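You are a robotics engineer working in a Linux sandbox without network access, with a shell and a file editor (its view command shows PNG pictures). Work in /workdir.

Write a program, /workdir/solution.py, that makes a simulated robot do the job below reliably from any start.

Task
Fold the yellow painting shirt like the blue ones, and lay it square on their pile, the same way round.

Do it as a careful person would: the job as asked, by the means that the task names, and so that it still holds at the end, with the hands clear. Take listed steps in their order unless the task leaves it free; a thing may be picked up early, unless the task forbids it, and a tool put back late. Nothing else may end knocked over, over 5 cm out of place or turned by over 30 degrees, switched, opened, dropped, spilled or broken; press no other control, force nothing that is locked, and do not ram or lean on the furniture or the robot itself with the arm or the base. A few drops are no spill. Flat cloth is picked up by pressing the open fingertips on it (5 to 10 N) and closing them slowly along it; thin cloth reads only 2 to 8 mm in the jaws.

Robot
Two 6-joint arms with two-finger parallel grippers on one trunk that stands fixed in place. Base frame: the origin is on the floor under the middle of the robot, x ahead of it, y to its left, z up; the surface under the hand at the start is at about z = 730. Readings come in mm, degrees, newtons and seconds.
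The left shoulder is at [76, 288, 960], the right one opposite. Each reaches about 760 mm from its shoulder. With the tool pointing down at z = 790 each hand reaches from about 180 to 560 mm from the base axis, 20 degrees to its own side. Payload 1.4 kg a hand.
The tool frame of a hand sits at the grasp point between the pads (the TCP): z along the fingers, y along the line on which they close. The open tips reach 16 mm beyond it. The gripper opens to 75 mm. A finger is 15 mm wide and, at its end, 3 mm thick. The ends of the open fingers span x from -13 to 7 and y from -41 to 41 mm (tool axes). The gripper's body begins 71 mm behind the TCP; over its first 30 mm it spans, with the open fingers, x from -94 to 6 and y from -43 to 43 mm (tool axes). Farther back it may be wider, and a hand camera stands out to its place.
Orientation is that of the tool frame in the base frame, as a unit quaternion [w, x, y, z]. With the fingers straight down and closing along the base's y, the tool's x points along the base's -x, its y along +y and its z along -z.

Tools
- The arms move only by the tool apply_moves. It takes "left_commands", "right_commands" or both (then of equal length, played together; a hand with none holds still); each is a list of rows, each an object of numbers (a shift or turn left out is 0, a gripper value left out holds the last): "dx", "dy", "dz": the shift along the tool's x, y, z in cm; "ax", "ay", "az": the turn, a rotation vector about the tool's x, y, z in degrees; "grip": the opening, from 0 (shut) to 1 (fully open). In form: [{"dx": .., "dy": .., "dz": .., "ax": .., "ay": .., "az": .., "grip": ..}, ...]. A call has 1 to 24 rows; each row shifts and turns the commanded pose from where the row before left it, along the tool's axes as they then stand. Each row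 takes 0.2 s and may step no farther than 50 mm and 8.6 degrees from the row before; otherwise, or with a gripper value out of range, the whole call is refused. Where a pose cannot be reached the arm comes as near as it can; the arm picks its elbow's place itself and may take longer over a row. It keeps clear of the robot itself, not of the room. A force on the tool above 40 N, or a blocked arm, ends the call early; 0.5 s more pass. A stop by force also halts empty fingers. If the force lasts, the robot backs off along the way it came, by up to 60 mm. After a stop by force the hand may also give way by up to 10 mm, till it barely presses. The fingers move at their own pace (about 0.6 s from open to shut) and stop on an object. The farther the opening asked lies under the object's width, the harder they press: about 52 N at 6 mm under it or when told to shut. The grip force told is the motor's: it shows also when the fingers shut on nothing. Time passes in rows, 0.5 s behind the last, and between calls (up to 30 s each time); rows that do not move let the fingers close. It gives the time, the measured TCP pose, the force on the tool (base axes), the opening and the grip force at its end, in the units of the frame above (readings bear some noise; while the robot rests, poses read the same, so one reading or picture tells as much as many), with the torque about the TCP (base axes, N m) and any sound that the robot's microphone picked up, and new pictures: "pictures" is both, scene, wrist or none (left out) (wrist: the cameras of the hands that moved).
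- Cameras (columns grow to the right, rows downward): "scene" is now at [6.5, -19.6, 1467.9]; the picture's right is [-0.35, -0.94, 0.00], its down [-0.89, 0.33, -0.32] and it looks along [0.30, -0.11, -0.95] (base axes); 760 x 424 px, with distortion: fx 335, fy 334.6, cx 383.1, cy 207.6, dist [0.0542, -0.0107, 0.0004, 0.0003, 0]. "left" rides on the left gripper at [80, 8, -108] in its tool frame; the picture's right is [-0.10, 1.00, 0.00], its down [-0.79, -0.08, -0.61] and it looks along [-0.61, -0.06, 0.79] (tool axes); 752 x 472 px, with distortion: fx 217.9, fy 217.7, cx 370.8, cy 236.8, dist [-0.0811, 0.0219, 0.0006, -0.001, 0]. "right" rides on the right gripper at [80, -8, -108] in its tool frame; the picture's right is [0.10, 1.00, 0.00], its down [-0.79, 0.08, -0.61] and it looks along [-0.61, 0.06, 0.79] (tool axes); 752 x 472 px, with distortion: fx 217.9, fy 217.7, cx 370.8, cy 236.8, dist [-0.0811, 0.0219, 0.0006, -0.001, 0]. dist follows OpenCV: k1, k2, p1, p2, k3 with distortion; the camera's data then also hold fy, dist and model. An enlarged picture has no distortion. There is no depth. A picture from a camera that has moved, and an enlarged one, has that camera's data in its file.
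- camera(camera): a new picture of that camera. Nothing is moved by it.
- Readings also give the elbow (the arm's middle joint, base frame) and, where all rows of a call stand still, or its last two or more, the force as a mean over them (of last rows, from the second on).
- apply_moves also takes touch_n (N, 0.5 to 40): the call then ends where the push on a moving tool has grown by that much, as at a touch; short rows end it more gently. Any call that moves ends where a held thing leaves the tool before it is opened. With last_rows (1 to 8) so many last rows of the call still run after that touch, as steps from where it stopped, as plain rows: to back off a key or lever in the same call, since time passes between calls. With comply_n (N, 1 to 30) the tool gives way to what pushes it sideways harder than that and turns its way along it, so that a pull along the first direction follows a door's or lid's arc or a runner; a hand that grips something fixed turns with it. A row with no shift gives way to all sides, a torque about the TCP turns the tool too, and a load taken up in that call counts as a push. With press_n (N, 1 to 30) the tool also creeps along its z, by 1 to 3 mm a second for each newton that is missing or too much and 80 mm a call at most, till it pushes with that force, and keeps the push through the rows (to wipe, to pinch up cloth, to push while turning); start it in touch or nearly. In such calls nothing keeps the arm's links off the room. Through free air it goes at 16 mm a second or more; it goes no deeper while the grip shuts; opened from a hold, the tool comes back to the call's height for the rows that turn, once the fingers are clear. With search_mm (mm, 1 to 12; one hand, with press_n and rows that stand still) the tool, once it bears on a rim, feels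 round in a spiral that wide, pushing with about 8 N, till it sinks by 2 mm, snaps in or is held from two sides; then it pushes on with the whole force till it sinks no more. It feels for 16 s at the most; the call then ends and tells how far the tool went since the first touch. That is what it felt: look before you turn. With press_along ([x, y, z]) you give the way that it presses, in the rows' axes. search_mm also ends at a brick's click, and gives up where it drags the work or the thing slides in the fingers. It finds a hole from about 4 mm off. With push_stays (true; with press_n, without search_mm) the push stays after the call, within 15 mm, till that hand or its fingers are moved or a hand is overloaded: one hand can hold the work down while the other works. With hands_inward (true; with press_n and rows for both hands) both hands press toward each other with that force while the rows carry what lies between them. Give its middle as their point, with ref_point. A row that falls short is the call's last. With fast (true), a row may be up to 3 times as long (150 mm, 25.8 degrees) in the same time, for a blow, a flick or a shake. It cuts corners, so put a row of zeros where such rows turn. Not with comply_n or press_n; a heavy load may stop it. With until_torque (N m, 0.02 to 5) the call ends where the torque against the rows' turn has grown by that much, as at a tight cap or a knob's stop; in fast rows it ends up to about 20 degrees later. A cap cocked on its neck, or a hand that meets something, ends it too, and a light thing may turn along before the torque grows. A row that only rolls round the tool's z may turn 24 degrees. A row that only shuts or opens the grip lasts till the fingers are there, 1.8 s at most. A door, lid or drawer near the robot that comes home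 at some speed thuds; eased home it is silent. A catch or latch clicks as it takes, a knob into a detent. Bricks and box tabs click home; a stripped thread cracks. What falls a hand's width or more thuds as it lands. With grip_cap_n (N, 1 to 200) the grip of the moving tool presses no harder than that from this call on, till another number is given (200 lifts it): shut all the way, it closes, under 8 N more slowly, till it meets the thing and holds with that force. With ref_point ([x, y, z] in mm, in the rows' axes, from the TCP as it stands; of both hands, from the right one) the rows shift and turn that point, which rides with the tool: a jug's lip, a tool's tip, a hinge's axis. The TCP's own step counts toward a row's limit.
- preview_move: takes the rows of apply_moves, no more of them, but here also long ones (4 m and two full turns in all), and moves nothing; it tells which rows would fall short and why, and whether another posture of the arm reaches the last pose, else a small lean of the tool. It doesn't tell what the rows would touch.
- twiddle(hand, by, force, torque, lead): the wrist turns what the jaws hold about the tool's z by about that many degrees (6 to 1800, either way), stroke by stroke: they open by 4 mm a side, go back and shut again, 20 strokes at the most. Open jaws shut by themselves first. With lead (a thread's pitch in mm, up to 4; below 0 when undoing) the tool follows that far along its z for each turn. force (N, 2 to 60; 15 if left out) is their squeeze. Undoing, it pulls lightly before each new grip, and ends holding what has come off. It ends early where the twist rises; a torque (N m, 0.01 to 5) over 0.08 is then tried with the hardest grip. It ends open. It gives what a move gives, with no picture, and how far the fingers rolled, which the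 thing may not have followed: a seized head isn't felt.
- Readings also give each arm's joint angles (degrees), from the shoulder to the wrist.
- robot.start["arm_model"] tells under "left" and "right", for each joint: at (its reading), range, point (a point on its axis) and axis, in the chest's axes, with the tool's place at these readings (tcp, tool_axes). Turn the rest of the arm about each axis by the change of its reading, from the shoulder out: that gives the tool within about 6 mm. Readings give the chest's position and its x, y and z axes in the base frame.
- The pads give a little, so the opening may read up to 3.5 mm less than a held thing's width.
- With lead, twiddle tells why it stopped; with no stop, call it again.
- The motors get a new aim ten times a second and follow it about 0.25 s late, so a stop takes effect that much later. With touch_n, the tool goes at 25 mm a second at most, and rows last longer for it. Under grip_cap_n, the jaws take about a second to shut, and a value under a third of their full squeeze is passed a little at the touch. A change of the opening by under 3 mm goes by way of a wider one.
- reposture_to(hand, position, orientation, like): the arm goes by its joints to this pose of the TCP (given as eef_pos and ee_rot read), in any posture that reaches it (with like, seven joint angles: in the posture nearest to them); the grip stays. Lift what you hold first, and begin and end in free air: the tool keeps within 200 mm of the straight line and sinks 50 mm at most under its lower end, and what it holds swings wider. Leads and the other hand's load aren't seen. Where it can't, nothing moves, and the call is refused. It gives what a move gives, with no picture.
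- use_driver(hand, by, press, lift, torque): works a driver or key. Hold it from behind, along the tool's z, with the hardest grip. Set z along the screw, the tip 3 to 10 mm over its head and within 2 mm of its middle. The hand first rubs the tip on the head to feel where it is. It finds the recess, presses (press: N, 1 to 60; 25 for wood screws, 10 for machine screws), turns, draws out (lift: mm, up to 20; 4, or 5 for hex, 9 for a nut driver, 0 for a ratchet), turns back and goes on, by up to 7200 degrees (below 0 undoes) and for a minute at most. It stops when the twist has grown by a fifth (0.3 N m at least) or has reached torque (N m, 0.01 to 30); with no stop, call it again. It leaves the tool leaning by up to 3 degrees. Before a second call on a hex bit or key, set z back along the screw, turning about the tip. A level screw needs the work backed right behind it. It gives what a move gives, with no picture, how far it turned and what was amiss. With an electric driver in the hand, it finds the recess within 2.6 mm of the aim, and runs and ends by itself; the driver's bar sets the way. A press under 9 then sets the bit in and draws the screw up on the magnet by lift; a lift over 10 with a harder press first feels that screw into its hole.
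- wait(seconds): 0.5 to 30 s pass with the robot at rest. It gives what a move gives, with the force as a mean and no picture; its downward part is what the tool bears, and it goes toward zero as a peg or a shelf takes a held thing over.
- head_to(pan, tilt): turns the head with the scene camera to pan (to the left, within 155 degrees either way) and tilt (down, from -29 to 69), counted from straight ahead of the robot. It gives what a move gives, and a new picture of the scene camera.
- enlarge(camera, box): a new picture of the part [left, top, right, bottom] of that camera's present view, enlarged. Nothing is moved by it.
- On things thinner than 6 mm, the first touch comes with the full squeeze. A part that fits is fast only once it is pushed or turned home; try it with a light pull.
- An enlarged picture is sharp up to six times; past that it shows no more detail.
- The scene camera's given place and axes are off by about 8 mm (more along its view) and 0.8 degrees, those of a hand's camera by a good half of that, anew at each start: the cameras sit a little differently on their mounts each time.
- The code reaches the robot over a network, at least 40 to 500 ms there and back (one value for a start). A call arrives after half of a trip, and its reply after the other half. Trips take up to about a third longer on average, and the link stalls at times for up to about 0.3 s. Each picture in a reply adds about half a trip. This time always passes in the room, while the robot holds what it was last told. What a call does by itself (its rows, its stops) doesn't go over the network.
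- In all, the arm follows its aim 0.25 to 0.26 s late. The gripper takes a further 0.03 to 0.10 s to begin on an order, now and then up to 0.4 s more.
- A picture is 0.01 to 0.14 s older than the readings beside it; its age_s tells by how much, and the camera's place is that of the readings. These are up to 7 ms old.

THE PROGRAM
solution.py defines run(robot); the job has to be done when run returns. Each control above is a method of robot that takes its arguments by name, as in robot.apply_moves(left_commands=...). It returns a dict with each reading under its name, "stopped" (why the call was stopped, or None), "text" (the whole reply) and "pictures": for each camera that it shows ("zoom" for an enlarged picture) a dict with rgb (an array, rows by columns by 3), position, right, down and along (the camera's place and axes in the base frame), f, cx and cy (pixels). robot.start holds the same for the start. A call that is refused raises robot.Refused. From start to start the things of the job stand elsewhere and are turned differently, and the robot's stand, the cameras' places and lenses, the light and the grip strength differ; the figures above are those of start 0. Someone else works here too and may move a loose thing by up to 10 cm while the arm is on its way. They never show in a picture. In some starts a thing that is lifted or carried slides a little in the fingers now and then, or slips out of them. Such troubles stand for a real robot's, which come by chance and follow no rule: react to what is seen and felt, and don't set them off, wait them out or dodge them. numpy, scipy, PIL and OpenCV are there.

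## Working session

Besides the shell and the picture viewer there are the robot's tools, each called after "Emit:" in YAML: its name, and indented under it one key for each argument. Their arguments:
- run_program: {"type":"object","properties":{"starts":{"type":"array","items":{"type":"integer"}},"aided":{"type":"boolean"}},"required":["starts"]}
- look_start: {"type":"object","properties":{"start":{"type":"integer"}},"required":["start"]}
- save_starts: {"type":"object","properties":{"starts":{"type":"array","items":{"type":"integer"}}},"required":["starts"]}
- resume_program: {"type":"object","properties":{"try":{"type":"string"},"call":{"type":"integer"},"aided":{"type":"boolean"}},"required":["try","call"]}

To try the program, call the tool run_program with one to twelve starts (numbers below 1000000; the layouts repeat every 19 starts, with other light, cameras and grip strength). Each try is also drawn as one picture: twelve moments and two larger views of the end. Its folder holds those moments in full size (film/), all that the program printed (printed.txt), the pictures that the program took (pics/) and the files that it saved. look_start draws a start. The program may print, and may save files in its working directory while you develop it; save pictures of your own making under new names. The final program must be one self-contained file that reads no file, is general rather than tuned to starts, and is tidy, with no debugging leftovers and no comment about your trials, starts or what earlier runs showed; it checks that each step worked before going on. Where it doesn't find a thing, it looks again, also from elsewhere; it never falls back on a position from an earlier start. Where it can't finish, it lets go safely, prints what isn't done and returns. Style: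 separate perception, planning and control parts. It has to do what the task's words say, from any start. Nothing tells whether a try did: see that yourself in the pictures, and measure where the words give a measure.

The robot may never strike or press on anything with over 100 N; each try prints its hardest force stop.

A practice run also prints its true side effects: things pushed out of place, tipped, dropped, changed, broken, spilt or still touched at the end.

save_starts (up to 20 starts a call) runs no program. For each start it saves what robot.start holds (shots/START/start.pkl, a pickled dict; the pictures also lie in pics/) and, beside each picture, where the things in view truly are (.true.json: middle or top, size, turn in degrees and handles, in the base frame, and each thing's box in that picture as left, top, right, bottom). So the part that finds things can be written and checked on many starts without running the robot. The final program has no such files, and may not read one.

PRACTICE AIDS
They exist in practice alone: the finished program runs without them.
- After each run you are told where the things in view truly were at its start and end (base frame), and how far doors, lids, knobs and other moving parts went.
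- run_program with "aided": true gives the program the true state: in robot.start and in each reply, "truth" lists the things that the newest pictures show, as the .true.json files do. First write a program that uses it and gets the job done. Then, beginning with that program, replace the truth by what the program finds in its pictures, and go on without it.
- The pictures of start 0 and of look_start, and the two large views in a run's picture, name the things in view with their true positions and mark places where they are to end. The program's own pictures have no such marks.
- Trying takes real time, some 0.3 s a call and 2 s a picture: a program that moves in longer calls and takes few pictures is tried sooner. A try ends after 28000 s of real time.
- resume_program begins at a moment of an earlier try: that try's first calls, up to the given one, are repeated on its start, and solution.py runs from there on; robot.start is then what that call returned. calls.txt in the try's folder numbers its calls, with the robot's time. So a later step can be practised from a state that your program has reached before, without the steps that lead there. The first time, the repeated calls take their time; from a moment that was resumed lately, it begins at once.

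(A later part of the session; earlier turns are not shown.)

```bash
cd /workdir && sed -n 1,520p solution.py
```

```text
"""Fold the yellow shirt like the blue ones and lay it square on their pile.

The job takes four holds, each with both hands:
1. The shirt is lifted by its right fold line and laid out face down, that side on its back.
2. The other side is turned onto the back, which leaves a strip.
3. The shoulders are turned over onto the hem, which leaves a packet, collar and print on top.
4. The packet is taken by its fold and drawn onto the pile.
Before each hold the hands clear the view, and what is seen of the shirt decides what comes next.

Lengths are in mm and angles in degrees, in the base frame unless said otherwise.
"""
from contextlib import suppress
from dataclasses import dataclass, field, replace
from itertools import product

import cv2
import numpy as np
from scipy import ndimage
from scipy.optimize import least_squares
from scipy.spatial.distance import cdist
from scipy.spatial.transform import Rotation, Slerp

LEFT, RIGHT = "left", "right"
BOTH = (LEFT, RIGHT)

TABLE_Z = 730.0
CLOTH_Z = TABLE_Z + 2
PILE_TOP = TABLE_Z + 42

# The plate that carries the arms, as two opposite corners.
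PLATE = np.array([[-60.0, -400.0, 868.0], [160.0, 400.0, 893.0]])

# The left half of the shirt's cut: distance from the hem, distance from the middle line.
HALF_CUT = np.array([(0, 166.5), (264, 166.5), (248, 204), (340, 262), (400, 163),
                     (436, 70), (451, 54), (439, 32), (435, 0)])
SHIRT_CUT = np.vstack([HALF_CUT, HALF_CUT[-2::-1] * [1, -1]])


class Trouble(Exception):
    """A step did not come out as it should."""


# ======================================================================================
# Geometry
# ======================================================================================

def unit(angle):
    """The horizontal direction with this heading."""
    return np.array([np.cos(np.radians(angle)), np.sin(np.radians(angle))])


def heading_of(vector):
    return float(np.degrees(np.arctan2(vector[1], vector[0])))


def wrap(angle):
    return (angle + 180) % 360 - 180


def at(point, z):
    return np.array([point[0], point[1], z], float)


@dataclass
class Frame:
    """A place and a heading on the table; coordinates are (along, to the left)."""
    origin: np.ndarray
    heading: float

    @property
    def axes(self):
        return np.array([unit(self.heading), unit(self.heading + 90)])

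    def to_base(self, points):
        return self.origin + np.asarray(points, float) @ self.axes

    def to_own(self, points):
        return (np.asarray(points, float) - self.origin) @ self.axes.T


@dataclass
class Rectangle(Frame):
    """A frame in the middle of something oblong."""
    length: float
    width: float

    def beyond(self, points):
        """How far points lie outside the sides; below zero inside."""
        return (abs(self.to_own(points)) - [self.length / 2, self.width / 2]).max(-1)

    def surroundings(self, margin):
        half = np.array([self.length, self.width]) / 2 + margin
        return self.to_base(half * [(1, 1), (1, -1), (-1, -1), (-1, 1)])


TIP_IN_TOOL = np.array([-3.0, 0.0, 16.0])


@dataclass
class Pose:
    """The point between the fingertips, and the tool's axes as columns."""
    tip: np.ndarray
    axes: np.ndarray

    @property
    def tcp(self):
        return self.tip - self.axes @ TIP_IN_TOOL

    def shifted(self, shift):
        return Pose(self.tip + shift, self.axes)

    def raised(self, height):
        return self.shifted((0, 0, height))

    def less(self, other):
        """The shift and the turn that lead from the other pose to this."""
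        return np.r_[self.tip - other.tip, Rotation.from_matrix(self.axes @ other.axes.T).as_rotvec(degrees=True)]


# ======================================================================================
# Perception
# ======================================================================================

YELLOW_HUE, BLUE_HUE = 23, 107
HUE_SPREAD = {YELLOW_HUE: 7, BLUE_HUE: 10}
HEM_STRETCH, CHEST_STRETCH = (12, 42), (300, 370)   # where widths are taken, from the hem


def white_balanced(rgb):
    """The picture without its colour cast, which is told by its greyest parts."""
    pixels = rgb[::4, ::4].reshape(-1, 3).astype(float)
    pixels = np.vstack([pixels[(pixels.max(1) > 60) & (pixels.max(1) < 250)], np.ones(3)])
    colours, grey = pixels / pixels.mean(1, keepdims=True), np.ones(3)
    for _ in range(3):
        distances = np.linalg.norm(colours - grey, axis=1)
        grey = np.median(colours[distances <= np.percentile(distances, 25)], 0)
    return np.ascontiguousarray(np.clip(rgb / np.clip(grey, 0.7, 1.35), 0, 255), np.uint8)


class View:
    """A picture together with its camera."""

    def __init__(self, picture):
        self.rgb = white_balanced(np.asarray(picture["rgb"]))
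        self.position = np.array(picture["position"], float)
        self.axes = np.array([picture[name] for name in ("right", "down", "along")], float)
        self.matrix = np.array([[picture["f"], 0, picture["cx"]],
                                [0, picture.get("fy", picture["f"]), picture["cy"]], [0, 0, 1]])
        self.distortion = np.array(picture.get("dist", np.zeros(5)), float)

    def rays(self, pixels):
        flat = cv2.undistortPointsIter(np.asarray(pixels, float).reshape(-1, 1, 2), self.matrix,
                                       self.distortion, None, None, (3, 50, 1e-8))[:, 0]
        rays = np.c_[flat, np.ones(len(flat))] @ self.axes
        return rays / np.linalg.norm(rays, axis=1, keepdims=True)

    def pixels(self, points):
        own = (np.asarray(points, float) - self.position) @ self.axes.T
        return cv2.projectPoints(own, np.zeros(3), np.zeros(3), self.matrix, self.distortion)[0][:, 0]

    def on_level(self, pixels, z):
        return hit_level(self.position, self.rays(pixels), z)

    def colour_edges(self, hue):
        """The closed edges, in pixels, of all cloth with this hue."""
        fine = cv2.resize(cv2.GaussianBlur(self.rgb, (3, 3), 0.6), None, fx=2, fy=2)
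        hsv = cv2.cvtColor(fine, cv2.COLOR_RGB2HSV).astype(np.int16)
        saturation = hsv[..., 1] * (abs(hsv[..., 0] - hue) <= HUE_SPREAD[hue]) * (hsv[..., 2] > 16)
        strong = saturation[(saturation > 80) & (hsv[..., 2] > 70)]
        limit = 0.58 * np.percentile(strong, 70) if len(strong) else 255
        mask = cv2.medianBlur((saturation > limit).astype(np.uint8), 5)
        contours = cv2.findContours(mask, cv2.RETR_LIST, cv2.CHAIN_APPROX_NONE)[0]
        return [contour[::2, 0] / 2 - 0.25 for contour in contours if len(contour) > 60]


def hit_level(position, rays, z):
    """Where rays from this position come down to the height z."""
    return position[:2] + rays[:, :2] * (z - position[2]) / np.minimum(rays[:, 2:], -0.02)


def hidden(position, points, balls):
    """Which points the plate, or any of the balls (x, y, z, radius), hides from this position."""
    lines = points - position
    with np.errstate(divide="ignore", invalid="ignore"):
        shares = (PLATE[:, None] + [[[-12]], [[12]]] - position) / lines
    behind_plate = np.maximum(shares.min(0).max(1), 0) < np.minimum(shares.max(0).min(1), 1)
    centres = balls[:, :3] - position
    share = np.clip(lines @ centres.T / (lines ** 2).sum(1, keepdims=True), 0, 1)
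    miss = np.linalg.norm(share[..., None] * lines[:, None] - centres, axis=2)
    return behind_plate | (miss < balls[:, 3]).any(1)


def area_of(outline):
    return cv2.contourArea(np.asarray(outline, np.float32))


class Shape:
    """Cloth of one hue seen from above: what all the outlines share, less the holes of the print.

    Its rim may lie at any of the heights; the print lies at the last of them.
    """

    MARGIN = 150

    def __init__(self, hue, heights, outlines, holes=()):
        self.hue, self.heights, self.holes = hue, heights, holes
        self.flat = np.ptp(heights) < 5
        self.corner = np.floor(outlines[0].min(0)) - self.MARGIN
        self.size = (np.ptp(outlines[0], axis=0) + 2 * self.MARGIN).astype(int)[::-1]
        self.grid = np.min([self.draw([outline]) for outline in outlines], 0)
        self.area = float(self.grid.sum())
        self.rim_field = self.distance_field(self.grid)
        self.print_field = self.distance_field(1 - self.draw(holes))
        rims = cv2.findContours(self.grid, cv2.RETR_EXTERNAL, cv2.CHAIN_APPROX_NONE)[0]
        self.outline = max(rims, key=len)[:, 0] + self.corner if rims else outlines[0]
        self.middle = self.outline.mean(0)

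    def draw(self, outlines):
        grid = np.zeros(self.size, np.uint8)
        if len(outlines):
            cv2.fillPoly(grid, [np.round(line - self.corner).astype(np.int32) for line in outlines], 1)
        return grid

    @staticmethod
    def distance_field(grid):
        outside = cv2.distanceTransform(1 - grid, cv2.DIST_L2, 5)
        inside = cv2.distanceTransform(grid, cv2.DIST_L2, 5)
        return cv2.GaussianBlur(np.clip(outside - inside, -400, 400), (0, 0), 1.0)

    def read(self, distances, points):
        return ndimage.map_coordinates(distances, (points - self.corner).T[::-1], output=float,
                                       order=1, mode="nearest")

    def beyond(self, points):
        """How far points lie outside the rim; below zero inside."""
        return self.read(self.rim_field, points)

    def miss(self, position, rays):
        """By how much rays miss the nearest edge of the colour, be it rim or print."""
        rim = np.min([self.beyond(hit_level(position, rays, z)) for z in self.heights], 0)
        dots = self.read(self.print_field, hit_level(position, rays, self.heights[-1]))
        return np.maximum(rim, dots)

    def open_rim(self, view, balls):
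        """The points of the rim where the cloth ends, rather than passes behind the robot."""
        rim = self.outline[::4]
        return rim[~hidden(view.position, np.c_[rim, np.full(len(rim), self.heights[0])], balls)]


def find_cloth(view, hue, heights):
    """The largest piece of cloth with this hue, or None."""
    edges = sorted(view.colour_edges(hue), key=area_of)
    if not edges or area_of(edges[-1]) < 800:
        return None
    rim = edges.pop()
    holes = [view.on_level(edge, heights[-1]) for edge in edges
             if cv2.pointPolygonTest(rim.astype(np.float32), edge.mean(0), True) > 12]
    return Shape(hue, heights, [view.on_level(rim, z) for z in heights],
                 [hole for hole in holes if area_of(hole) > 150])


def fit_cut(outline, rim):
    """Lay the shirt's cut over a rim. Gives the hem's frame, the scale and the share that fits."""
    if len(rim) < 50:
        return Frame(np.zeros(2), 0), 1.0, 0.0
    cut = Shape(YELLOW_HUE, (CLOTH_Z,), [outline])

    def misfit(x):
        return np.r_[cut.beyond(Frame(x[:2], x[2]).to_own(rim) / (1 + x[3] / 100)), [x[3]] * 5]

    fits = []
    for heading in range(-135, 181, 45):
        x = np.r_[rim.mean(0) - 240 * unit(heading), heading, 0]
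        for softness in (20, 2):
            fit = least_squares(misfit, x, loss="cauchy", f_scale=softness, max_nfev=30)
            x = fit.x
        fits.append(fit)
    fit = min(fits, key=lambda fit: fit.cost)
    return Frame(fit.x[:2], wrap(fit.x[2])), 1 + fit.x[3] / 100, float(np.mean(abs(fit.fun) < 6))


def fit_rectangle(shape, heading):
    """The rectangle along a shape's four sides, headed as near to this heading as may be."""
    body = cv2.morphologyEx(shape.grid, cv2.MORPH_OPEN, cv2.getStructuringElement(cv2.MORPH_ELLIPSE, (61, 61)))
    middle, _, turn = cv2.minAreaRect(cv2.findNonZero(body if body.any() else shape.grid))
    frame = Frame(shape.corner + middle, heading + (turn - heading + 45) % 90 - 45)

    def misfit(x):
        return Rectangle(x[:2], *x[2:]).beyond(shape.outline)

    x = np.r_[frame.origin, frame.heading, 2 * np.percentile(abs(frame.to_own(shape.outline)), 90, axis=0)]
    x = least_squares(misfit, x, loss="cauchy", f_scale=5).x
    return Rectangle(x[:2], *x[2:])


def collar_heading(shape):
    """Roughly where the collar of a folded shirt points: away from its print."""
    dots = np.average([hole.mean(0) for hole in shape.holes], 0, [area_of(hole) for hole in shape.holes])
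    return heading_of(shape.middle - dots)


def side_edges(rim, first, last):
    """Where a strip of cloth ends on either side, along this stretch; from its rim, in its own frame."""
    rim = rim[abs(rim[:, 1]) < 160]
    cuts = [rim[abs(rim[:, 0] - along) < 4, 1] for along in np.linspace(first, last, 7)]
    ends = [(cut.min(), cut.max()) for cut in cuts if len(cut)]
    return np.median(ends, 0) if len(ends) > 3 else None


@dataclass
class Hem:
    """Where the shirt ends, and its two side edges next to that, in a frame along the shirt."""
    end: float
    sides: np.ndarray


def find_hem(view, frame):
    """The yellow shirt's hem, which lies near the origin of this frame; None if it does not show."""
    edges = [edge for edge in view.colour_edges(YELLOW_HUE) if area_of(edge) > 150]
    if not edges:
        return None
    rim = frame.to_own(view.on_level(np.vstack(edges), CLOTH_Z + 4))
    ends, sides = side_edges(rim[:, ::-1], -54, 54), side_edges(rim, *HEM_STRETCH)
    return None if ends is None or sides is None else Hem(ends[0], sides)


def fit_trailing(guess, rim):
    """How a packet that is held by its near end trails, told by a part of its rim: along, to the left, and turned."""
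    def cost(along, left, turn):
        moved = replace(guess, origin=guess.to_base((along, left)), heading=guess.heading + turn)
        off_hands = left - 0.4 * guess.length * unit(turn)[1]
        return (np.log1p((moved.beyond(rim) / 8) ** 2).sum() / 3
                + (along / 8) ** 2 + (off_hands / 8) ** 2 + (turn / 6) ** 2)

    return np.array(min(product(range(-20, 21, 4), range(-26, 27, 2), range(-15, 16)), key=lambda way: cost(*way)))


OPEN, HALF_FOLDED, STRIP, PACKET, STACKED = "open", "folded on one side", "a strip", "folded", "on the pile"

FOLD_LINE = 96   # from the shirt's middle line

# How the stages look: the area they cover, their outline or size, and the heights of the cloth's rim.
LEAST_AREAS = {OPEN: 132e3, HALF_FOLDED: 86e3, STRIP: 60e3, PACKET: 24e3}
CUTS = {OPEN: SHIRT_CUT, HALF_FOLDED: np.vstack([[(0, FOLD_LINE - 4), (428, FOLD_LINE - 4)], SHIRT_CUT[5:]])}
SIZES = {STRIP: (425, 180), PACKET: (220, 185)}
RIM_HEIGHTS = {OPEN: (CLOTH_Z,), HALF_FOLDED: (CLOTH_Z, CLOTH_Z + 4), STRIP: (CLOTH_Z + 1, CLOTH_Z + 9),
               PACKET: (CLOTH_Z + 3, CLOTH_Z + 18), STACKED: (PILE_TOP + 3, PILE_TOP + 18)}
PILE_HEIGHTS = (TABLE_Z + 8, TABLE_Z + 22, PILE_TOP - 5)


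@dataclass
class Shirt:
    """The yellow shirt: how far it is folded, its shape, and its frame, which points to the collar."""
    stage: str
    shape: Shape
    frame: Frame
    view: View
    balls: np.ndarray
    scale: float = 1.0


def recognise_shirt(view, balls, pile):
    """The yellow shirt at one of its stages; None if it does not show, or has the shape of no stage."""
    seen = find_cloth(view, YELLOW_HUE, RIM_HEIGHTS[OPEN])
    stage = seen and next((stage for stage, area in LEAST_AREAS.items() if seen.area > area), None)
    if stage is None:
        return None
    if stage in CUTS:
        frame, scale, fitting = fit_cut(CUTS[stage], seen.open_rim(view, balls))
        outline = frame.to_base(SHIRT_CUT * scale) if stage == OPEN and fitting > 0.95 else seen.outline
        shape = Shape(YELLOW_HUE, RIM_HEIGHTS[stage], [outline], seen.holes)
        return Shirt(stage, shape, frame, view, balls, scale) if fitting > 0.35 else None
    shape = find_cloth(view, YELLOW_HUE, RIM_HEIGHTS[STACKED if pile.beyond(seen.middle) < 10 else stage])
    to_go = np.linalg.norm(shape.middle - pile.origin)
    on_its_way = np.interp(to_go, (0, 320), (pile.heading, 80))   # the packet turns on its way to the pile
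    frame = fit_rectangle(shape, -90 if stage == STRIP else on_its_way)
    if to_go < 45:
        return Shirt(STACKED, shape, frame, view, balls)
    misfit = abs(np.subtract(SIZES[stage], (frame.length, frame.width))).max()
    return Shirt(stage, shape, frame, view, balls) if misfit < 60 else None


PILE_ROUNDING = 10   # how much wider the pile is than its fitted outline, whose edges are rounded
EDGE_TOLERANCE, STICKING_TOLERANCE, COLLAR_POINTS = 25, 15, 15


def stacking_faults(shirt, pile):
    """In what ways the shirt on the pile falls short of lying neatly."""
    size = np.array([pile.length, pile.width + PILE_ROUNDING])
    packet, rim = shirt.frame, shirt.shape.outline
    corners = pile.to_own(packet.surroundings(0))
    by_collar = packet.to_own(rim)[:, 0] > packet.length / 2
    measures = {
        "its size differs from the pile's by": (abs(size - (packet.length, packet.width)).max(), EDGE_TOLERANCE),
        "an edge is off the pile's by": (abs(abs(corners) - size / 2).max(), EDGE_TOLERANCE),
        "a part sticks out by": ((packet.beyond(rim) - COLLAR_POINTS * by_collar).max(), STICKING_TOLERANCE)}
    faults = [f"{what} {amount:.0f} mm" for what, (amount, most) in measures.items() if amount > most]
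    if not shirt.shape.holes or abs(wrap(collar_heading(shirt.shape) - pile.heading)) > 60:
        faults.append("its print does not show where the pile's did")
    return faults


def lies_elsewhere(pile, view):
    """Whether the pile, of which the arms may hide much, shows outside its noted place."""
    blue = find_cloth(view, BLUE_HUE, PILE_HEIGHTS)
    return blue is not None and blue.area > 2000 and np.percentile(pile.beyond(blue.outline), 90) > 18


def camera_shift(view, read, opening):
    """How far a hand's camera sits from its stated place, in tool axes, told by the open fingertips."""
    tips = np.array([read.tcp + read.axes @ [4.4, side * (opening / 2 + 2.3), 16] for side in (-1, 1)])
    seen = []
    for column, row in view.pixels(tips).astype(int):
        patch = cv2.GaussianBlur(view.rgb[row - 30:row + 42, column - 38:column + 38].max(2), (3, 3), 0)
        finger, behind = np.percentile(patch, (4, 50))
        _, labels = cv2.connectedComponents((patch < finger + 0.35 * (behind - finger)).astype(np.uint8))
        rising = labels[-1][labels[-1] > 0]
        if not len(rising):
            return None
        rows, columns = np.nonzero(labels == np.bincount(rising).argmax())
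        if rows.min() == 0:
            return None
        seen.append([column - 38 + columns[rows <= rows.min() + 2].mean(), row - 30 + rows.min()])
    across = [np.eye(3) - np.outer(ray, ray) for ray in view.rays(seen)]
    shift = np.linalg.solve(sum(across) + 0.02 * np.eye(3),
                            sum(a @ (tip - view.position) for a, tip in zip(across, tips)))
    return read.axes.T @ shift if np.linalg.norm(shift) < 22 else None


# How far a hand may be from where it is thought to be: along x, y and z, and turned about them.
FIRST_DOUBT = np.array([30, 30, 14, 6, 6, 6])
FLAT_DOUBT = np.array([15, 15, 5, 1.5, 1.5, 1.5])
THICK_DOUBT = np.array([15, 15, 2, 0.5, 0.5, 1.5])


def locate_hand(view, guess, shape, balls, doubt):
    """The true pose of a hand, from where its camera sees a known shape; and the share that fits."""
    edges = view.colour_edges(shape.hue)
    if not edges:
        return guess, 0.0
    pixels = np.vstack(edges)[::2]
    rays = view.rays(pixels)
    ground = hit_level(view.position, rays, shape.heights[0])
    usable = ((pixels > 3).all(1) & (pixels < np.array(view.rgb.shape[1::-1]) - 4).all(1)
              & (rays[:, 2] < -0.25) & (shape.beyond(ground) < 140)
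              & ~hidden(view.position, np.c_[ground, np.full(len(ground), shape.heights[0])], balls))
    rays = rays[usable]
    if len(rays) < 60:
        return guess, 0.0
    weights = np.minimum(1, 1.3 * -rays[:, 2]) ** 1.5
    grain = 2 if shape.flat else 4

    def misfit(x):
        turn = Rotation.from_rotvec(x[3:], degrees=True).as_matrix()
        return weights * shape.miss(guess.tip + x[:3] + turn @ (view.position - guess.tip), rays @ turn.T)

    def softened(x, softness):
        misses = misfit(x)
        return np.r_[misses / np.sqrt((softness ** 2 + misses ** 2) * len(misses) / 60), x / doubt]

    shifts = [np.array([dx, dy, 0, 0, 0, 0.0]) for dx in range(-108, 109, 12) for dy in range(-108, 109, 12)]
    fits = []
    for x in [np.zeros(6)] + sorted(shifts, key=lambda x: (softened(x, 8) ** 2).sum())[:3]:
        for softness in (4 * grain, 2 * grain, grain):
            fit = least_squares(softened, x + 0.01, args=(softness,), x_scale=doubt / 4, max_nfev=25)
            x = fit.x
        fits.append(fit)
    x = min(fits, key=lambda fit: fit.cost).x
    true = Pose(guess.tip + x[:3], Rotation.from_rotvec(x[3:], degrees=True).as_matrix() @ guess.axes)
    return true, float(np.mean(abs(misfit(x)) < 2 * grain))


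# ======================================================================================
# Planning: the arms
# ======================================================================================

ARM_BASE = {LEFT: np.array([60.0, 300, 960]), RIGHT: np.array([60.0, -300, 960])}
UPPER_ARM, FOREARM, FOREARM_CRANK = 264.0, np.hypot(245, 60), np.arctan2(60, 245)
JOINT_STIFFNESS = np.array([90e3, 90e3, 90e3, 25e3, 25e3, 25e3])  # N mm per radian
UP = np.array([0, 0, 1.0])

# Balls that cover the gripper's body, the wrist and the camera (tool axes), and the radii along the arm.
TOOL_BALLS = np.array([[-12, 28, -86, 20], [-12, -28, -86, 20], [-76, 28, -86, 20], [-76, -28, -86, 20],
                       [-44, 0, -125, 28], [-44, 0, -166, 30], [35, 0, -115, 12], [87, 0, -117, 27]], float)
RADII = np.r_[TOOL_BALLS[:, 3], 40, 55, 42, 30, 32, 46, 26, 28]

# The leans a hand may choose from: toward its yaw, and to the left of that.
LEANS = np.array([(a, b) for a in range(-44, 85, 4) for b in range(-56, 57, 4) if np.hypot(a - 18, b) <= 67], float)
LEFTMOST_Y = 480
ARMS_APART = np.array([36, 27])   # the room wanted between the arms: truly, and as they read
TURN_STRIDE = 7.5   # the most that a row turns


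@dataclass
class Key:
    """A place for the fingertips. The hand is turned by yaw and would like its tips to lean so."""
    tip: np.ndarray
    yaw: float
    lean: np.ndarray = field(default_factory=lambda: np.zeros(2))
    firmness: float = 1.0
    level: bool = False

    def shifted(self, shift):
        return replace(self, tip=self.tip + shift)

    def raised(self, height):
        return self.shifted(height * UP)

    def toward(self, other, share):
        return Key(self.tip + share * (other.tip - self.tip), self.yaw + share * (other.yaw - self.yaw),
                   self.lean + share * (other.lean - self.lean), min(self.firmness, other.firmness))


PARKED = {LEFT: Key(at((270, 360), 965), 0), RIGHT: Key(at((160, -540), 965), -60)}
OVERLOOKING = {LEFT: Key(at((350, 110), 880), 0), RIGHT: Key(at((350, -110), 880), 0)}


def tool_axes(yaw, leans):
    """Fingers down and turned by yaw, then with their tips leant by each of the leans."""
    upright = Rotation.from_euler("z", yaw, degrees=True).as_matrix() @ np.diag([-1.0, 1, -1])
```

```bash
cd /workdir && sed -n 520,930p solution.py
```

```text
    upright = Rotation.from_euler("z", yaw, degrees=True).as_matrix() @ np.diag([-1.0, 1, -1])
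    return Rotation.from_rotvec(np.asarray(leans) @ [[0, -1, 0], [1, 0, 0]], degrees=True).as_matrix() @ upright


def key_of(pose):
    fingers = pose.axes[:, 2]
    lean = fingers[:2] * np.degrees(np.arccos(min(1, -fingers[2]))) / max(np.hypot(*fingers[:2]), 1e-9)
    turned = tool_axes(0, lean).T @ pose.axes
    return Key(pose.tip, heading_of((turned[0, 0], -turned[1, 0])), lean)


class Postures:
    """How an arm stands with its tips at one point, for each of several tool orientations."""

    def __init__(self, hand, tip, axes):
        axes = axes.reshape(-1, 3, 3)
        base, fingers, tcp = ARM_BASE[hand], axes[:, :, 2], tip - axes @ TIP_IN_TOOL
        wrist = tcp - 166.3 * fingers - 44 * axes[:, :, 0]
        radius = np.linalg.norm((wrist - base)[:, :2], axis=1, keepdims=True)
        ahead = (wrist - base) * [1, 1, 0] / radius
        across = np.cross(UP, ahead)

        def dot(a, b):
            return (a * b).sum(1, keepdims=True)

        pitch = np.arctan2(-fingers[:, 2:], dot(fingers, ahead))
        wrist_axis = ahead * np.sin(pitch) + UP * np.cos(pitch)
        out, up = radius - 20 - 74 * np.cos(pitch), (wrist - base)[:, 2:] + 74 * np.sin(pitch)
        span = np.clip(np.hypot(out, up), 20, UPPER_ARM + FOREARM - 0.01)
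        lift = np.arctan2(out, up) - np.arccos((UPPER_ARM ** 2 + span ** 2 - FOREARM ** 2) / (2 * UPPER_ARM * span))
        bend = np.arccos((span ** 2 - UPPER_ARM ** 2 - FOREARM ** 2) / (2 * UPPER_ARM * FOREARM))
        angles = np.degrees(np.hstack([
            lift, bend + FOREARM_CRANK, pitch - lift - bend - FOREARM_CRANK + np.pi / 2,
            np.arcsin(np.clip(dot(fingers, across), -1, 1)),
            np.arctan2(dot(axes[:, :, 1], wrist_axis), -dot(axes[:, :, 0], wrist_axis))]))
        stretch = (np.degrees(bend) - 16) / 2 - abs(np.hypot(out, up) - span) / 3
        self.margin = np.hstack([angles - [-88, 2, -88, -88, -118], [118, 175, 88, 88, 118] - angles, stretch]).min(1)

        shoulder = base + 20 * ahead
        elbow = shoulder + UPPER_ARM * (ahead * np.sin(lift) + UP * np.cos(lift))
        knuckle = shoulder + ahead * out + UP * up
        forearm = [elbow + share * (knuckle - elbow) for share in np.linspace(0, 1, 5)]
        self.joint_points = np.stack([base + 0 * wrist, shoulder, elbow, knuckle, wrist, wrist], 1)
        self.joint_axes = np.stack([UP + 0 * wrist, across, across, across, wrist_axis, fingers], 1)
        self.balls = np.concatenate([
            tcp[:, None] + TOOL_BALLS[:, :3] @ axes.transpose(0, 2, 1),
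            np.stack([(shoulder + elbow) / 2, *forearm, wrist + 60 * wrist_axis,
                      (wrist + knuckle) / 2 + 70 * wrist_axis], 1)], 1)


SIGHTING_NOISE = (1, 1, 1.5, 0.5, 0.5, 0.4)


class HandError:
    """Why a hand is not where it reads: offsets in its six joints, and a shift of the whole arm."""

    def __init__(self, hand):
        self.hand = hand
        self.causes = np.array([0, 0.4, 0.3, 0.5, 0, 0, 0, 0, 0])
        self.spread = np.diag([1.1, 0.6, 0.6, 2.5, 2, 3, 14, 14, 3]) ** 2
        self.camera = None   # how far its camera sits from the stated place
        self.known = False

    def effects(self, pose):
        """How each cause shifts the fingertips and turns the tool."""
        arm = Postures(self.hand, pose.tip, pose.axes)
        levers = np.radians(np.cross(arm.joint_axes, pose.tip.reshape(-1, 1, 3) - arm.joint_points))
        return np.hstack([np.dstack([levers, arm.joint_axes]), np.tile(np.eye(3, 6), (len(levers), 1, 1))])

    @staticmethod
    def displaced(pose, error):
        turn = Rotation.from_rotvec(error[:, 3:], degrees=True).as_matrix()
        return Pose(np.squeeze(pose.tip + error[:, :3]), np.squeeze(turn @ pose.axes))

    def as_true(self, read):
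        return self.displaced(read, self.causes @ self.effects(read))

    def as_read(self, true):
        nearly = self.displaced(true, -self.causes @ self.effects(true))
        return self.displaced(true, -self.causes @ self.effects(nearly))

    def learn(self, read, true):
        """Weigh a sighting against what is known. The shift may differ a little from place to place."""
        effects, spread = self.effects(read)[0], self.spread + np.diag([0] * 6 + [4, 4, 2])
        gain = spread @ effects @ np.linalg.inv(effects.T @ spread @ effects + np.diag(SIGHTING_NOISE) ** 2)
        self.causes = self.causes + gain @ (true.less(read) - self.causes @ effects)
        self.spread, self.known = spread - gain @ effects.T @ spread, True


@dataclass
class Room:
    """What is known that bears on the hands' ways."""
    errors: dict
    pile: Rectangle = None

    def resting(self, place):
        """Where cloth rests at this place: on the table, or on the pile."""
        return at(place, PILE_TOP if self.pile.beyond(place) < 10 else CLOTH_Z)

    def arm(self, hand, true):
        """The balls of an arm, as it truly stands and as the robot takes it to stand; and its joints' margin."""
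        arms = [Postures(hand, pose.tip, pose.axes) for pose in (true, self.errors[hand].as_read(true))]
        return np.stack([arm.balls for arm in arms], 1), np.min([arm.margin for arm in arms], 0)


def pushing(hand, pose, force):
    """The pose to ask for so that the soft arm stands at this pose and pushes down with this force."""
    arm = Postures(hand, pose.tip, pose.axes)
    levers = np.cross(arm.joint_axes[0], pose.tip - arm.joint_points[0])
    turns = -force * levers[:, 2] / JOINT_STIFFNESS
    return Pose(pose.tip + turns @ levers, Rotation.from_rotvec(turns @ arm.joint_axes[0]).as_matrix() @ pose.axes)


def sight_blockers(hand, pose, opening, own_camera):
    """Balls round the parts of an arm that may stand in a camera's view."""
    parts = np.array([(x, side * (opening / 2 + y), z, radius) for side in (1, -1) for x, y, z, radius in
                      ((-3, 2, 8, 13), (-3, 3, -8, 16), (-3, 6, -26, 21), (-3, 8, -48, 26),
                       (-20, 25 - opening / 2, -86, 38))] + [(-44, 0, -130, 42)], float)
    gripper = np.c_[pose.tcp + parts[:, :3] @ pose.axes.T, parts[:, 3]]
    if own_camera:
        return gripper
    return np.vstack([gripper, np.c_[Postures(hand, pose.tip, pose.axes).balls[0], RADII]]) + [0, 0, 0, 15]


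def trunk_distance(points):
    """How far points are from the plate and from all that is under it."""
    return np.linalg.norm(points - np.clip(points, PLATE[0] * [1, 1, 0], PLATE[1]), axis=-1)


def crowding(room, wanted, scale):
    return 100 * (np.maximum(wanted - room, 0) / scale) ** 2


class Choices:
    """The ways in which a hand can stand at a key, and what each costs."""

    def __init__(self, hand, key, room):
        own_axes = Frame(np.zeros(2), key.yaw).axes
        self.leans = LEANS @ own_axes
        if key.level:
            self.leans = self.leans[LEANS[:, 1] == 0] + (key.lean @ own_axes[1]) * own_axes[1]
        self.balls, margin = room.arm(hand, Pose(key.tip, tool_axes(key.yaw, self.leans)))
        balls, pile = self.balls[:, 0], room.pile
        off_trunk = trunk_distance(self.balls).min(1)
        off_table = balls[..., 2] - TABLE_Z
        if pile is not None:
            beside = np.maximum(abs(pile.to_own(balls[..., :2])) - [pile.length / 2, pile.width / 2], 0)
            off_table = np.minimum(off_table, np.hypot(np.linalg.norm(beside, axis=2), balls[..., 2] - PILE_TOP))
        self.costs = (crowding(margin, 12, 2)
                      + crowding((off_trunk - RADII).min(1), 28, 4) + crowding((off_table - RADII).min(1), 22, 4)
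                      + crowding(LEFTMOST_Y - (balls[..., 1] + RADII).max(1), 20, 10)
                      + 0.2 * key.firmness * ((self.leans - key.lean) ** 2).sum(1))


def arms_crowding(balls, other_balls):
    """What it costs that each of several postures comes near one of the other arm."""
    gaps = [cdist(own.reshape(-1, 3), other).reshape(len(own), -1) - np.add.outer(RADII, RADII).ravel()
            for own, other in zip(balls.swapaxes(0, 1), other_balls)]
    return crowding(np.min(gaps, 2).T, ARMS_APART, 6).max(1)


def easiest_pair(options, room):
    """Of (key, extra cost) options for each hand, the two that go best together; and their cost."""
    stances = []
    for hand in BOTH:
        found = []
        for key, extra in options[hand]:
            choice = Choices(hand, key, room)
            found += [(cost + extra, replace(key, lean=lean), balls)
                      for cost, lean, balls in zip(choice.costs, choice.leans, choice.balls)]
        stances.append(sorted(found, key=lambda stance: stance[0])[:320])
    costs, keys, balls = zip(*stances[0])
    costs, balls = np.array(costs), np.array(balls)
    totals = np.array([costs + cost + 3 * arms_crowding(balls, other) for cost, _, other in stances[1]])
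    right, left = np.unravel_index(totals.argmin(), totals.shape)
    return {LEFT: keys[left], RIGHT: stances[1][right][1]}, float(totals.min())


def cheapest_chain(choices, first_lean, other_balls):
    """One choice for each key, so that the hand is at ease, clear of the other arm and turns smoothly."""
    total, before, trail = np.zeros(1), first_lean[None], []
    for choice, other in zip(choices, other_balls):
        ways = total + 0.4 * ((choice.leans[:, None] - before) ** 2).sum(2)
        trail.append(ways.argmin(1))
        total, before = ways.min(1) + choice.costs + arms_crowding(choice.balls, other), choice.leans
    chain = [total.argmin()]
    for back in trail[:0:-1]:
        chain.append(back[chain[-1]])
    return chain[::-1]


def choose_poses(now, keys, room):
    """For each moving hand its poses: where it is now, then at each of the keys."""
    moving = list(keys[0])
    choices = {hand: [Choices(hand, key[hand], room) for key in keys] for hand in moving}
    balls = {hand: [choice.balls[choice.costs.argmin()] for choice in choices[hand]] if hand in moving
             else [room.arm(hand, now[hand])[0][0]] * len(keys) for hand in BOTH}
    poses = {}
    for hand in moving * len(moving):
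        chain = cheapest_chain(choices[hand], key_of(now[hand]).lean, balls[RIGHT if hand == LEFT else LEFT])
        balls[hand] = [choice.balls[i] for choice, i in zip(choices[hand], chain)]
        poses[hand] = [now[hand]] + [Pose(key[hand].tip, tool_axes(key[hand].yaw, choice.leans[i]))
                                     for key, choice, i in zip(keys, choices[hand], chain)]
    return poses


def plan_route(now, keys, room):
    """Poses close together along the straight lines from key to key."""
    last, dense = {hand: replace(key_of(now[hand]), firmness=np.inf) for hand in keys[0]}, []
    for key in keys:
        parts = 1 + int(max(max(np.linalg.norm(key[hand].tip - last[hand].tip) / 45,
                                abs(key[hand].yaw - last[hand].yaw) / 16) for hand in key))
        dense += [{hand: last[hand].toward(key[hand], i / parts) for hand in key} for i in range(1, parts)] + [key]
        last = key
    return choose_poses(now, dense, room)


def rows_for(poses, stride):
    """The rows that lead the hands evenly through their poses, at most a stride (mm) in each."""
    turns = {hand: Rotation.from_matrix([pose.axes for pose in way]) for hand, way in poses.items()}
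    spans = [np.linalg.norm(np.diff([pose.tip for pose in way], axis=0), axis=1) / stride for way in poses.values()]
    spans += [np.degrees((turn[:-1].inv() * turn[1:]).magnitude()) / TURN_STRIDE for turn in turns.values()]
    clock = np.r_[0, np.cumsum(np.max(spans, 0) + 1e-3)]
    ticks = np.linspace(0, clock[-1], int(np.ceil(clock[-1])) + 1)
    rows = {}
    for hand, way in poses.items():
        turn = Slerp(clock, turns[hand])(ticks)
        tips = np.array([np.interp(ticks, clock, part) for part in np.transpose([pose.tip for pose in way])]).T
        shifts = turn[:-1].inv().apply(np.diff(tips - turn.apply(TIP_IN_TOOL), axis=0)) / 10
        steps = np.c_[shifts, (turn[:-1].inv() * turn[1:]).as_rotvec(degrees=True)]
        rows[hand] = [dict(zip(("dx", "dy", "dz", "ax", "ay", "az"), map(float, step))) for step in steps]
    return rows


# ======================================================================================
# Planning: the folds
# ======================================================================================

TWISTS = range(-40, 41, 8)   # how far the jaws may stand askew to a fold
RELEASE_LEAN = 30


def grip_options(tip, yaw):
    return [(Key(tip, yaw + twist, level=True), twist ** 2) for twist in TWISTS]


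HEM_GRIPS, SHOULDER_GRIPS = (26, 36, 46), (399, 389, 379)   # where the hands may take the fold, from the hem
FIRST_FOLD_PLACE = Frame(np.array([585.0, 30]), -97)
LAY_OUT = ((-360, 335), (-290, 258), (-200, 170), (-90, 80), (-30, 35), (0, 14))
CARRY_TWIST = 8


class FirstFold:
    """The shirt is lifted by its right fold line and laid out face down, with that side on top."""

    def __init__(self, shirt, room):
        self.shirt = shirt
        self.strokes = {hand: at(10 * unit(FIRST_FOLD_PLACE.heading + 90), 0) for hand in BOTH}
        self.grips, self.cost = easiest_pair({
            hand: [(Key(at(shirt.to_base((along, -FOLD_LINE)), CLOTH_Z), shirt.heading + twist, level=True),
                    (twist / 5.7) ** 4 + (along - places[0]) ** 2) for along in places for twist in TWISTS]
            for hand, places in ((LEFT, HEM_GRIPS), (RIGHT, SHOULDER_GRIPS))}, room)

    def bar(self, middle, height, heading):
        """Both hands with the fold taut between them."""
        half = np.linalg.norm(self.grips[LEFT].tip - self.grips[RIGHT].tip) / 2
        twists = {hand: key.yaw - self.shirt.heading for hand, key in self.grips.items()}
        twists = {LEFT: twists[LEFT] / 2, RIGHT: max(twists[RIGHT] / 2, CARRY_TWIST)}
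        nearest = np.interp(height, (220, 320), PLATE[1, 0] + np.array([58, 20]))
        middle = np.maximum(middle, (nearest + half * abs(unit(heading)[0]), -np.inf))
        return {hand: Key(at(middle + end * half * unit(heading), CLOTH_Z + height), heading + twists[hand])
                for hand, end in zip(BOTH, (-1, 1))}

    def lift(self):
        first = np.mean([key.tip[:2] for key in self.grips.values()], 0)
        last = FIRST_FOLD_PLACE.to_base((0, LAY_OUT[0][0]))
        return [self.bar(first + share * (last - first), height,
                         self.shirt.heading + share * (FIRST_FOLD_PLACE.heading - self.shirt.heading))
                for share, height in ((0.08, 58), (0.3, 148), (0.62, 268), (0.95, 368), (1, 368))]

    def lay(self):
        return [self.bar(FIRST_FOLD_PLACE.to_base((0, distance)), height, FIRST_FOLD_PLACE.heading)
                for distance, height in LAY_OUT]


FLAP_CORNERS = {LEFT: (-1, -1), RIGHT: (0.15, -1)}   # the ways in which hem corner and sleeve tip stand out
FLAP_INSETS = {LEFT: (24, 19), RIGHT: (-5, 31)}
FLAP_YAWS = {LEFT: (0, 0), RIGHT: (180, 160)}   # as they are taken, and as they are set down
FLAP_ENDS = {LEFT: (-76, 12), RIGHT: (-24, 20)}   # where they are set down: across, and how high
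FLAP_ARCHES = {LEFT: 26, RIGHT: 80}
FLAP_STROKES = {LEFT: (0, 55), RIGHT: (0, 70)}
FLAP_REACHES = {LEFT: -158, RIGHT: -256}   # where they lie, across, when the cloth is drawn smooth
FLAP_SLACK = 6   # a corner that falls shorter than this is tucked under, and is not carried so far
HEM_WIDTH = 170


class SecondFold:
    """The other side is taken by hem and sleeve and turned over onto the back."""

    def __init__(self, shirt, outline, room):
        self.shirt = shirt
        self.strokes = {hand: at(FLAP_STROKES[hand] @ shirt.axes, 0) for hand in BOTH}
        rim = shirt.to_own(outline)
        self.places = {hand: rim[(rim @ FLAP_CORNERS[hand]).argmax()] + FLAP_INSETS[hand] for hand in BOTH}
        self.grips, _ = easiest_pair({
            hand: grip_options(at(shirt.to_base(place), CLOTH_Z), shirt.heading + FLAP_YAWS[hand][0])
            for hand, place in self.places.items()}, room)

    def turned(self, hand, angle):
        along, (last, height) = self.places[hand][0], FLAP_ENDS[hand]
        first = FLAP_REACHES[hand] + FLAP_INSETS[hand][1]
        last -= np.clip(self.places[hand][1] - first - FLAP_SLACK, 0, 25)
        share = (1 - unit(angle)[0]) / 2
        place = self.shirt.to_base((along, first + share * (last - first)))
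        yaw = self.grips[hand].yaw + share * (FLAP_YAWS[hand][1] - FLAP_YAWS[hand][0])
        return Key(at(place, CLOTH_Z + height + FLAP_ARCHES[hand] * unit(angle)[1]), yaw,
                   -RELEASE_LEAN * share * self.shirt.axes[1])

    def lay(self):
        return [{hand: self.turned(hand, angle) for hand in BOTH} for angle in range(0, 181, 15)]

    def drawn_to_width(self, left_tip, seen):
        """Where the hands end so that the hem, as it is now seen, gets its width."""
        last, across = self.lay()[-1], at(self.shirt.axes[1], 0)
        too_wide = 8 if seen is None else np.clip(np.ptp(seen.sides) - HEM_WIDTH, 0, 28)
        last[LEFT] = last[LEFT].shifted(((left_tip - last[LEFT].tip) @ across + 2 * too_wide) * across)
        return last


SIDES = {LEFT: -1, RIGHT: 1}   # of the strip, which lies with its collar to the robot's right
COLLAR_INSETS = {LEFT: (-36, 1), RIGHT: (-36, 17)}   # from the collar's points to the grips
SHOULDER_YAWS = {LEFT: (85, 95), RIGHT: (125, 95)}   # as the shoulders are taken, and as they are laid down
SHOULDER_STROKES = {LEFT: (-45, -8), RIGHT: (-50, 8)}
SHOULDER_MARGINS = {LEFT: 22, RIGHT: 17}   # the least cloth round a grip
SHOULDER_SPREAD = 5
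PACKET_END_Y = 110   # the strip is first drawn along till its hem is here, in reach of both hands
DRAW_SLACK = 27
# The way over: from the hem, how high, the share of the hands' turn, and how much lower the right hand goes,
# so that the loose sleeve under it has no room to fall open. The hem is sighted after the second place.
CROSS_WAY = ((240, 98, 0.3, 32), (120, 90, 0.7, 40), (55, 76, 1, 20), (-18, 32, 1, 0))
CROSS_LEAN = 40
CROSS_BIAS = -16   # across, from the lower half to the upper, which shifts back as the packet is towed


class CrossFold:
    """The strip is taken by its shoulders and its upper half turned over onto the lower."""

    def __init__(self, strip, shape, room):
        self.hem = hem = Frame(strip.to_base((-strip.length / 2, 0)), strip.heading)
        self.strokes = {hand: at(SHOULDER_STROKES[hand] @ hem.axes, 0) for hand in BOTH}
        self.drawn = max(0, hem.origin[1] - PACKET_END_Y)
        self.drawn_hem = Frame(hem.to_base((self.drawn, 0)), hem.heading)
        self.rim = rim = hem.to_own(shape.outline)
        self.places = {}
        for hand, side in SIDES.items():
            half = rim[side * rim[:, 1] > 30]
            collar_point = half[half[:, 0] > half[:, 0].max() - 2].mean(0)
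            inward = collar_point + COLLAR_INSETS[hand] - np.outer(range(30), (0, side))
            self.places[hand] = inward[np.argmax(shape.beyond(hem.to_base(inward)) < -SHOULDER_MARGINS[hand])]
        self.grips, _ = easiest_pair({
            hand: grip_options(at(hem.to_base(place), CLOTH_Z + 2), hem.heading + SHOULDER_YAWS[hand][0])
            for hand, place in self.places.items()}, room)

    def turned(self, hand, along, height, share=0, tilt=0):
        (first, last), grip, side = SHOULDER_YAWS[hand], self.grips[hand], SIDES[hand]
        spread = SHOULDER_SPREAD - tilt ** 2 / 4 / np.linalg.norm(self.places[RIGHT] - self.places[LEFT])
        place = self.hem.to_base((along, self.places[hand][1] + side * spread))
        return Key(at(place, CLOTH_Z + height - side * tilt / 2), grip.yaw + share * (last - first),
                   grip.lean + share * CROSS_LEAN * self.hem.axes[0])

    def over(self, along, height, share, tilt):
        """Both hands on the way over, so that the collar stays square to the strip."""
        middle = np.mean([place[0] for place in self.places.values()])
        return {hand: self.turned(hand, self.drawn + along + middle - place[0], height, share, tilt)
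                for hand, place in self.places.items()}

    def draw(self):
        along = [{hand: self.turned(hand, place[0] + farther, height) for hand, place in self.places.items()}
                 for farther, height in ((0, 45), (self.drawn - DRAW_SLACK, 110))]
        return along + [self.over(*place) for place in CROSS_WAY[:2]]

    def lay(self, seen):
        """The rest of the way, to the middle of the hem as it is now seen."""
        sides, chest = side_edges(self.rim, *HEM_STRETCH), side_edges(self.rim, *CHEST_STRETCH)
        strayed = np.zeros(2) if seen is None else np.clip((seen.end, seen.sides[0] - sides[0]), -30, 30)
        shift = at((strayed + (0, sides.mean() - chest.mean() + CROSS_BIAS)) @ self.hem.axes, 0)
        return [{hand: key.shifted(shift) for hand, key in self.over(*place).items()} for place in CROSS_WAY[2:]]


SPINE_INSET = (20, 22)   # from the packet's fold and from its sides
SPINE_YAWS = {LEFT: -110, RIGHT: -42}
TOW_LEANS = {LEFT: (15, -27), RIGHT: (20, 0)}
TOW_SPREAD = 4   # how far each hand draws the fold taut
TOW_STROKES = {LEFT: (-9, 4), RIGHT: (-9, -8)}
PLACE_BIAS = (11, -7)   # from the pile's middle to the packet's, which settles toward the hands when let go
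# The left hand's way in to its last place: beyond it, to its left, how high, and the packet's turn.
TOW_CURVE = ((95, 58, 100, 60), (82, 34, 102, 45), (68, 17, 102, 30), (53, 6, 98, 15), (38, 0, 90, 0), (20, 0, 78, 0))
END_HEIGHT = 68
TRAILS_SHORT = 8   # how far the packet lies short of its place at the end of that way


class Tow:
    """The packet is taken by its fold, drawn low over the table and in a curve up onto the pile."""

    def __init__(self, packet, room):
        self.packet = packet
        self.places = {hand: np.array([SPINE_INSET[0] - packet.length / 2, side * (SPINE_INSET[1] - packet.width / 2)])
                       for hand, side in SIDES.items()}
        self.grips, _ = easiest_pair({
            hand: grip_options(room.resting(packet.to_base(place)) + 5 * UP, packet.heading + SPINE_YAWS[hand])
            for hand, place in self.places.items()}, room)
```

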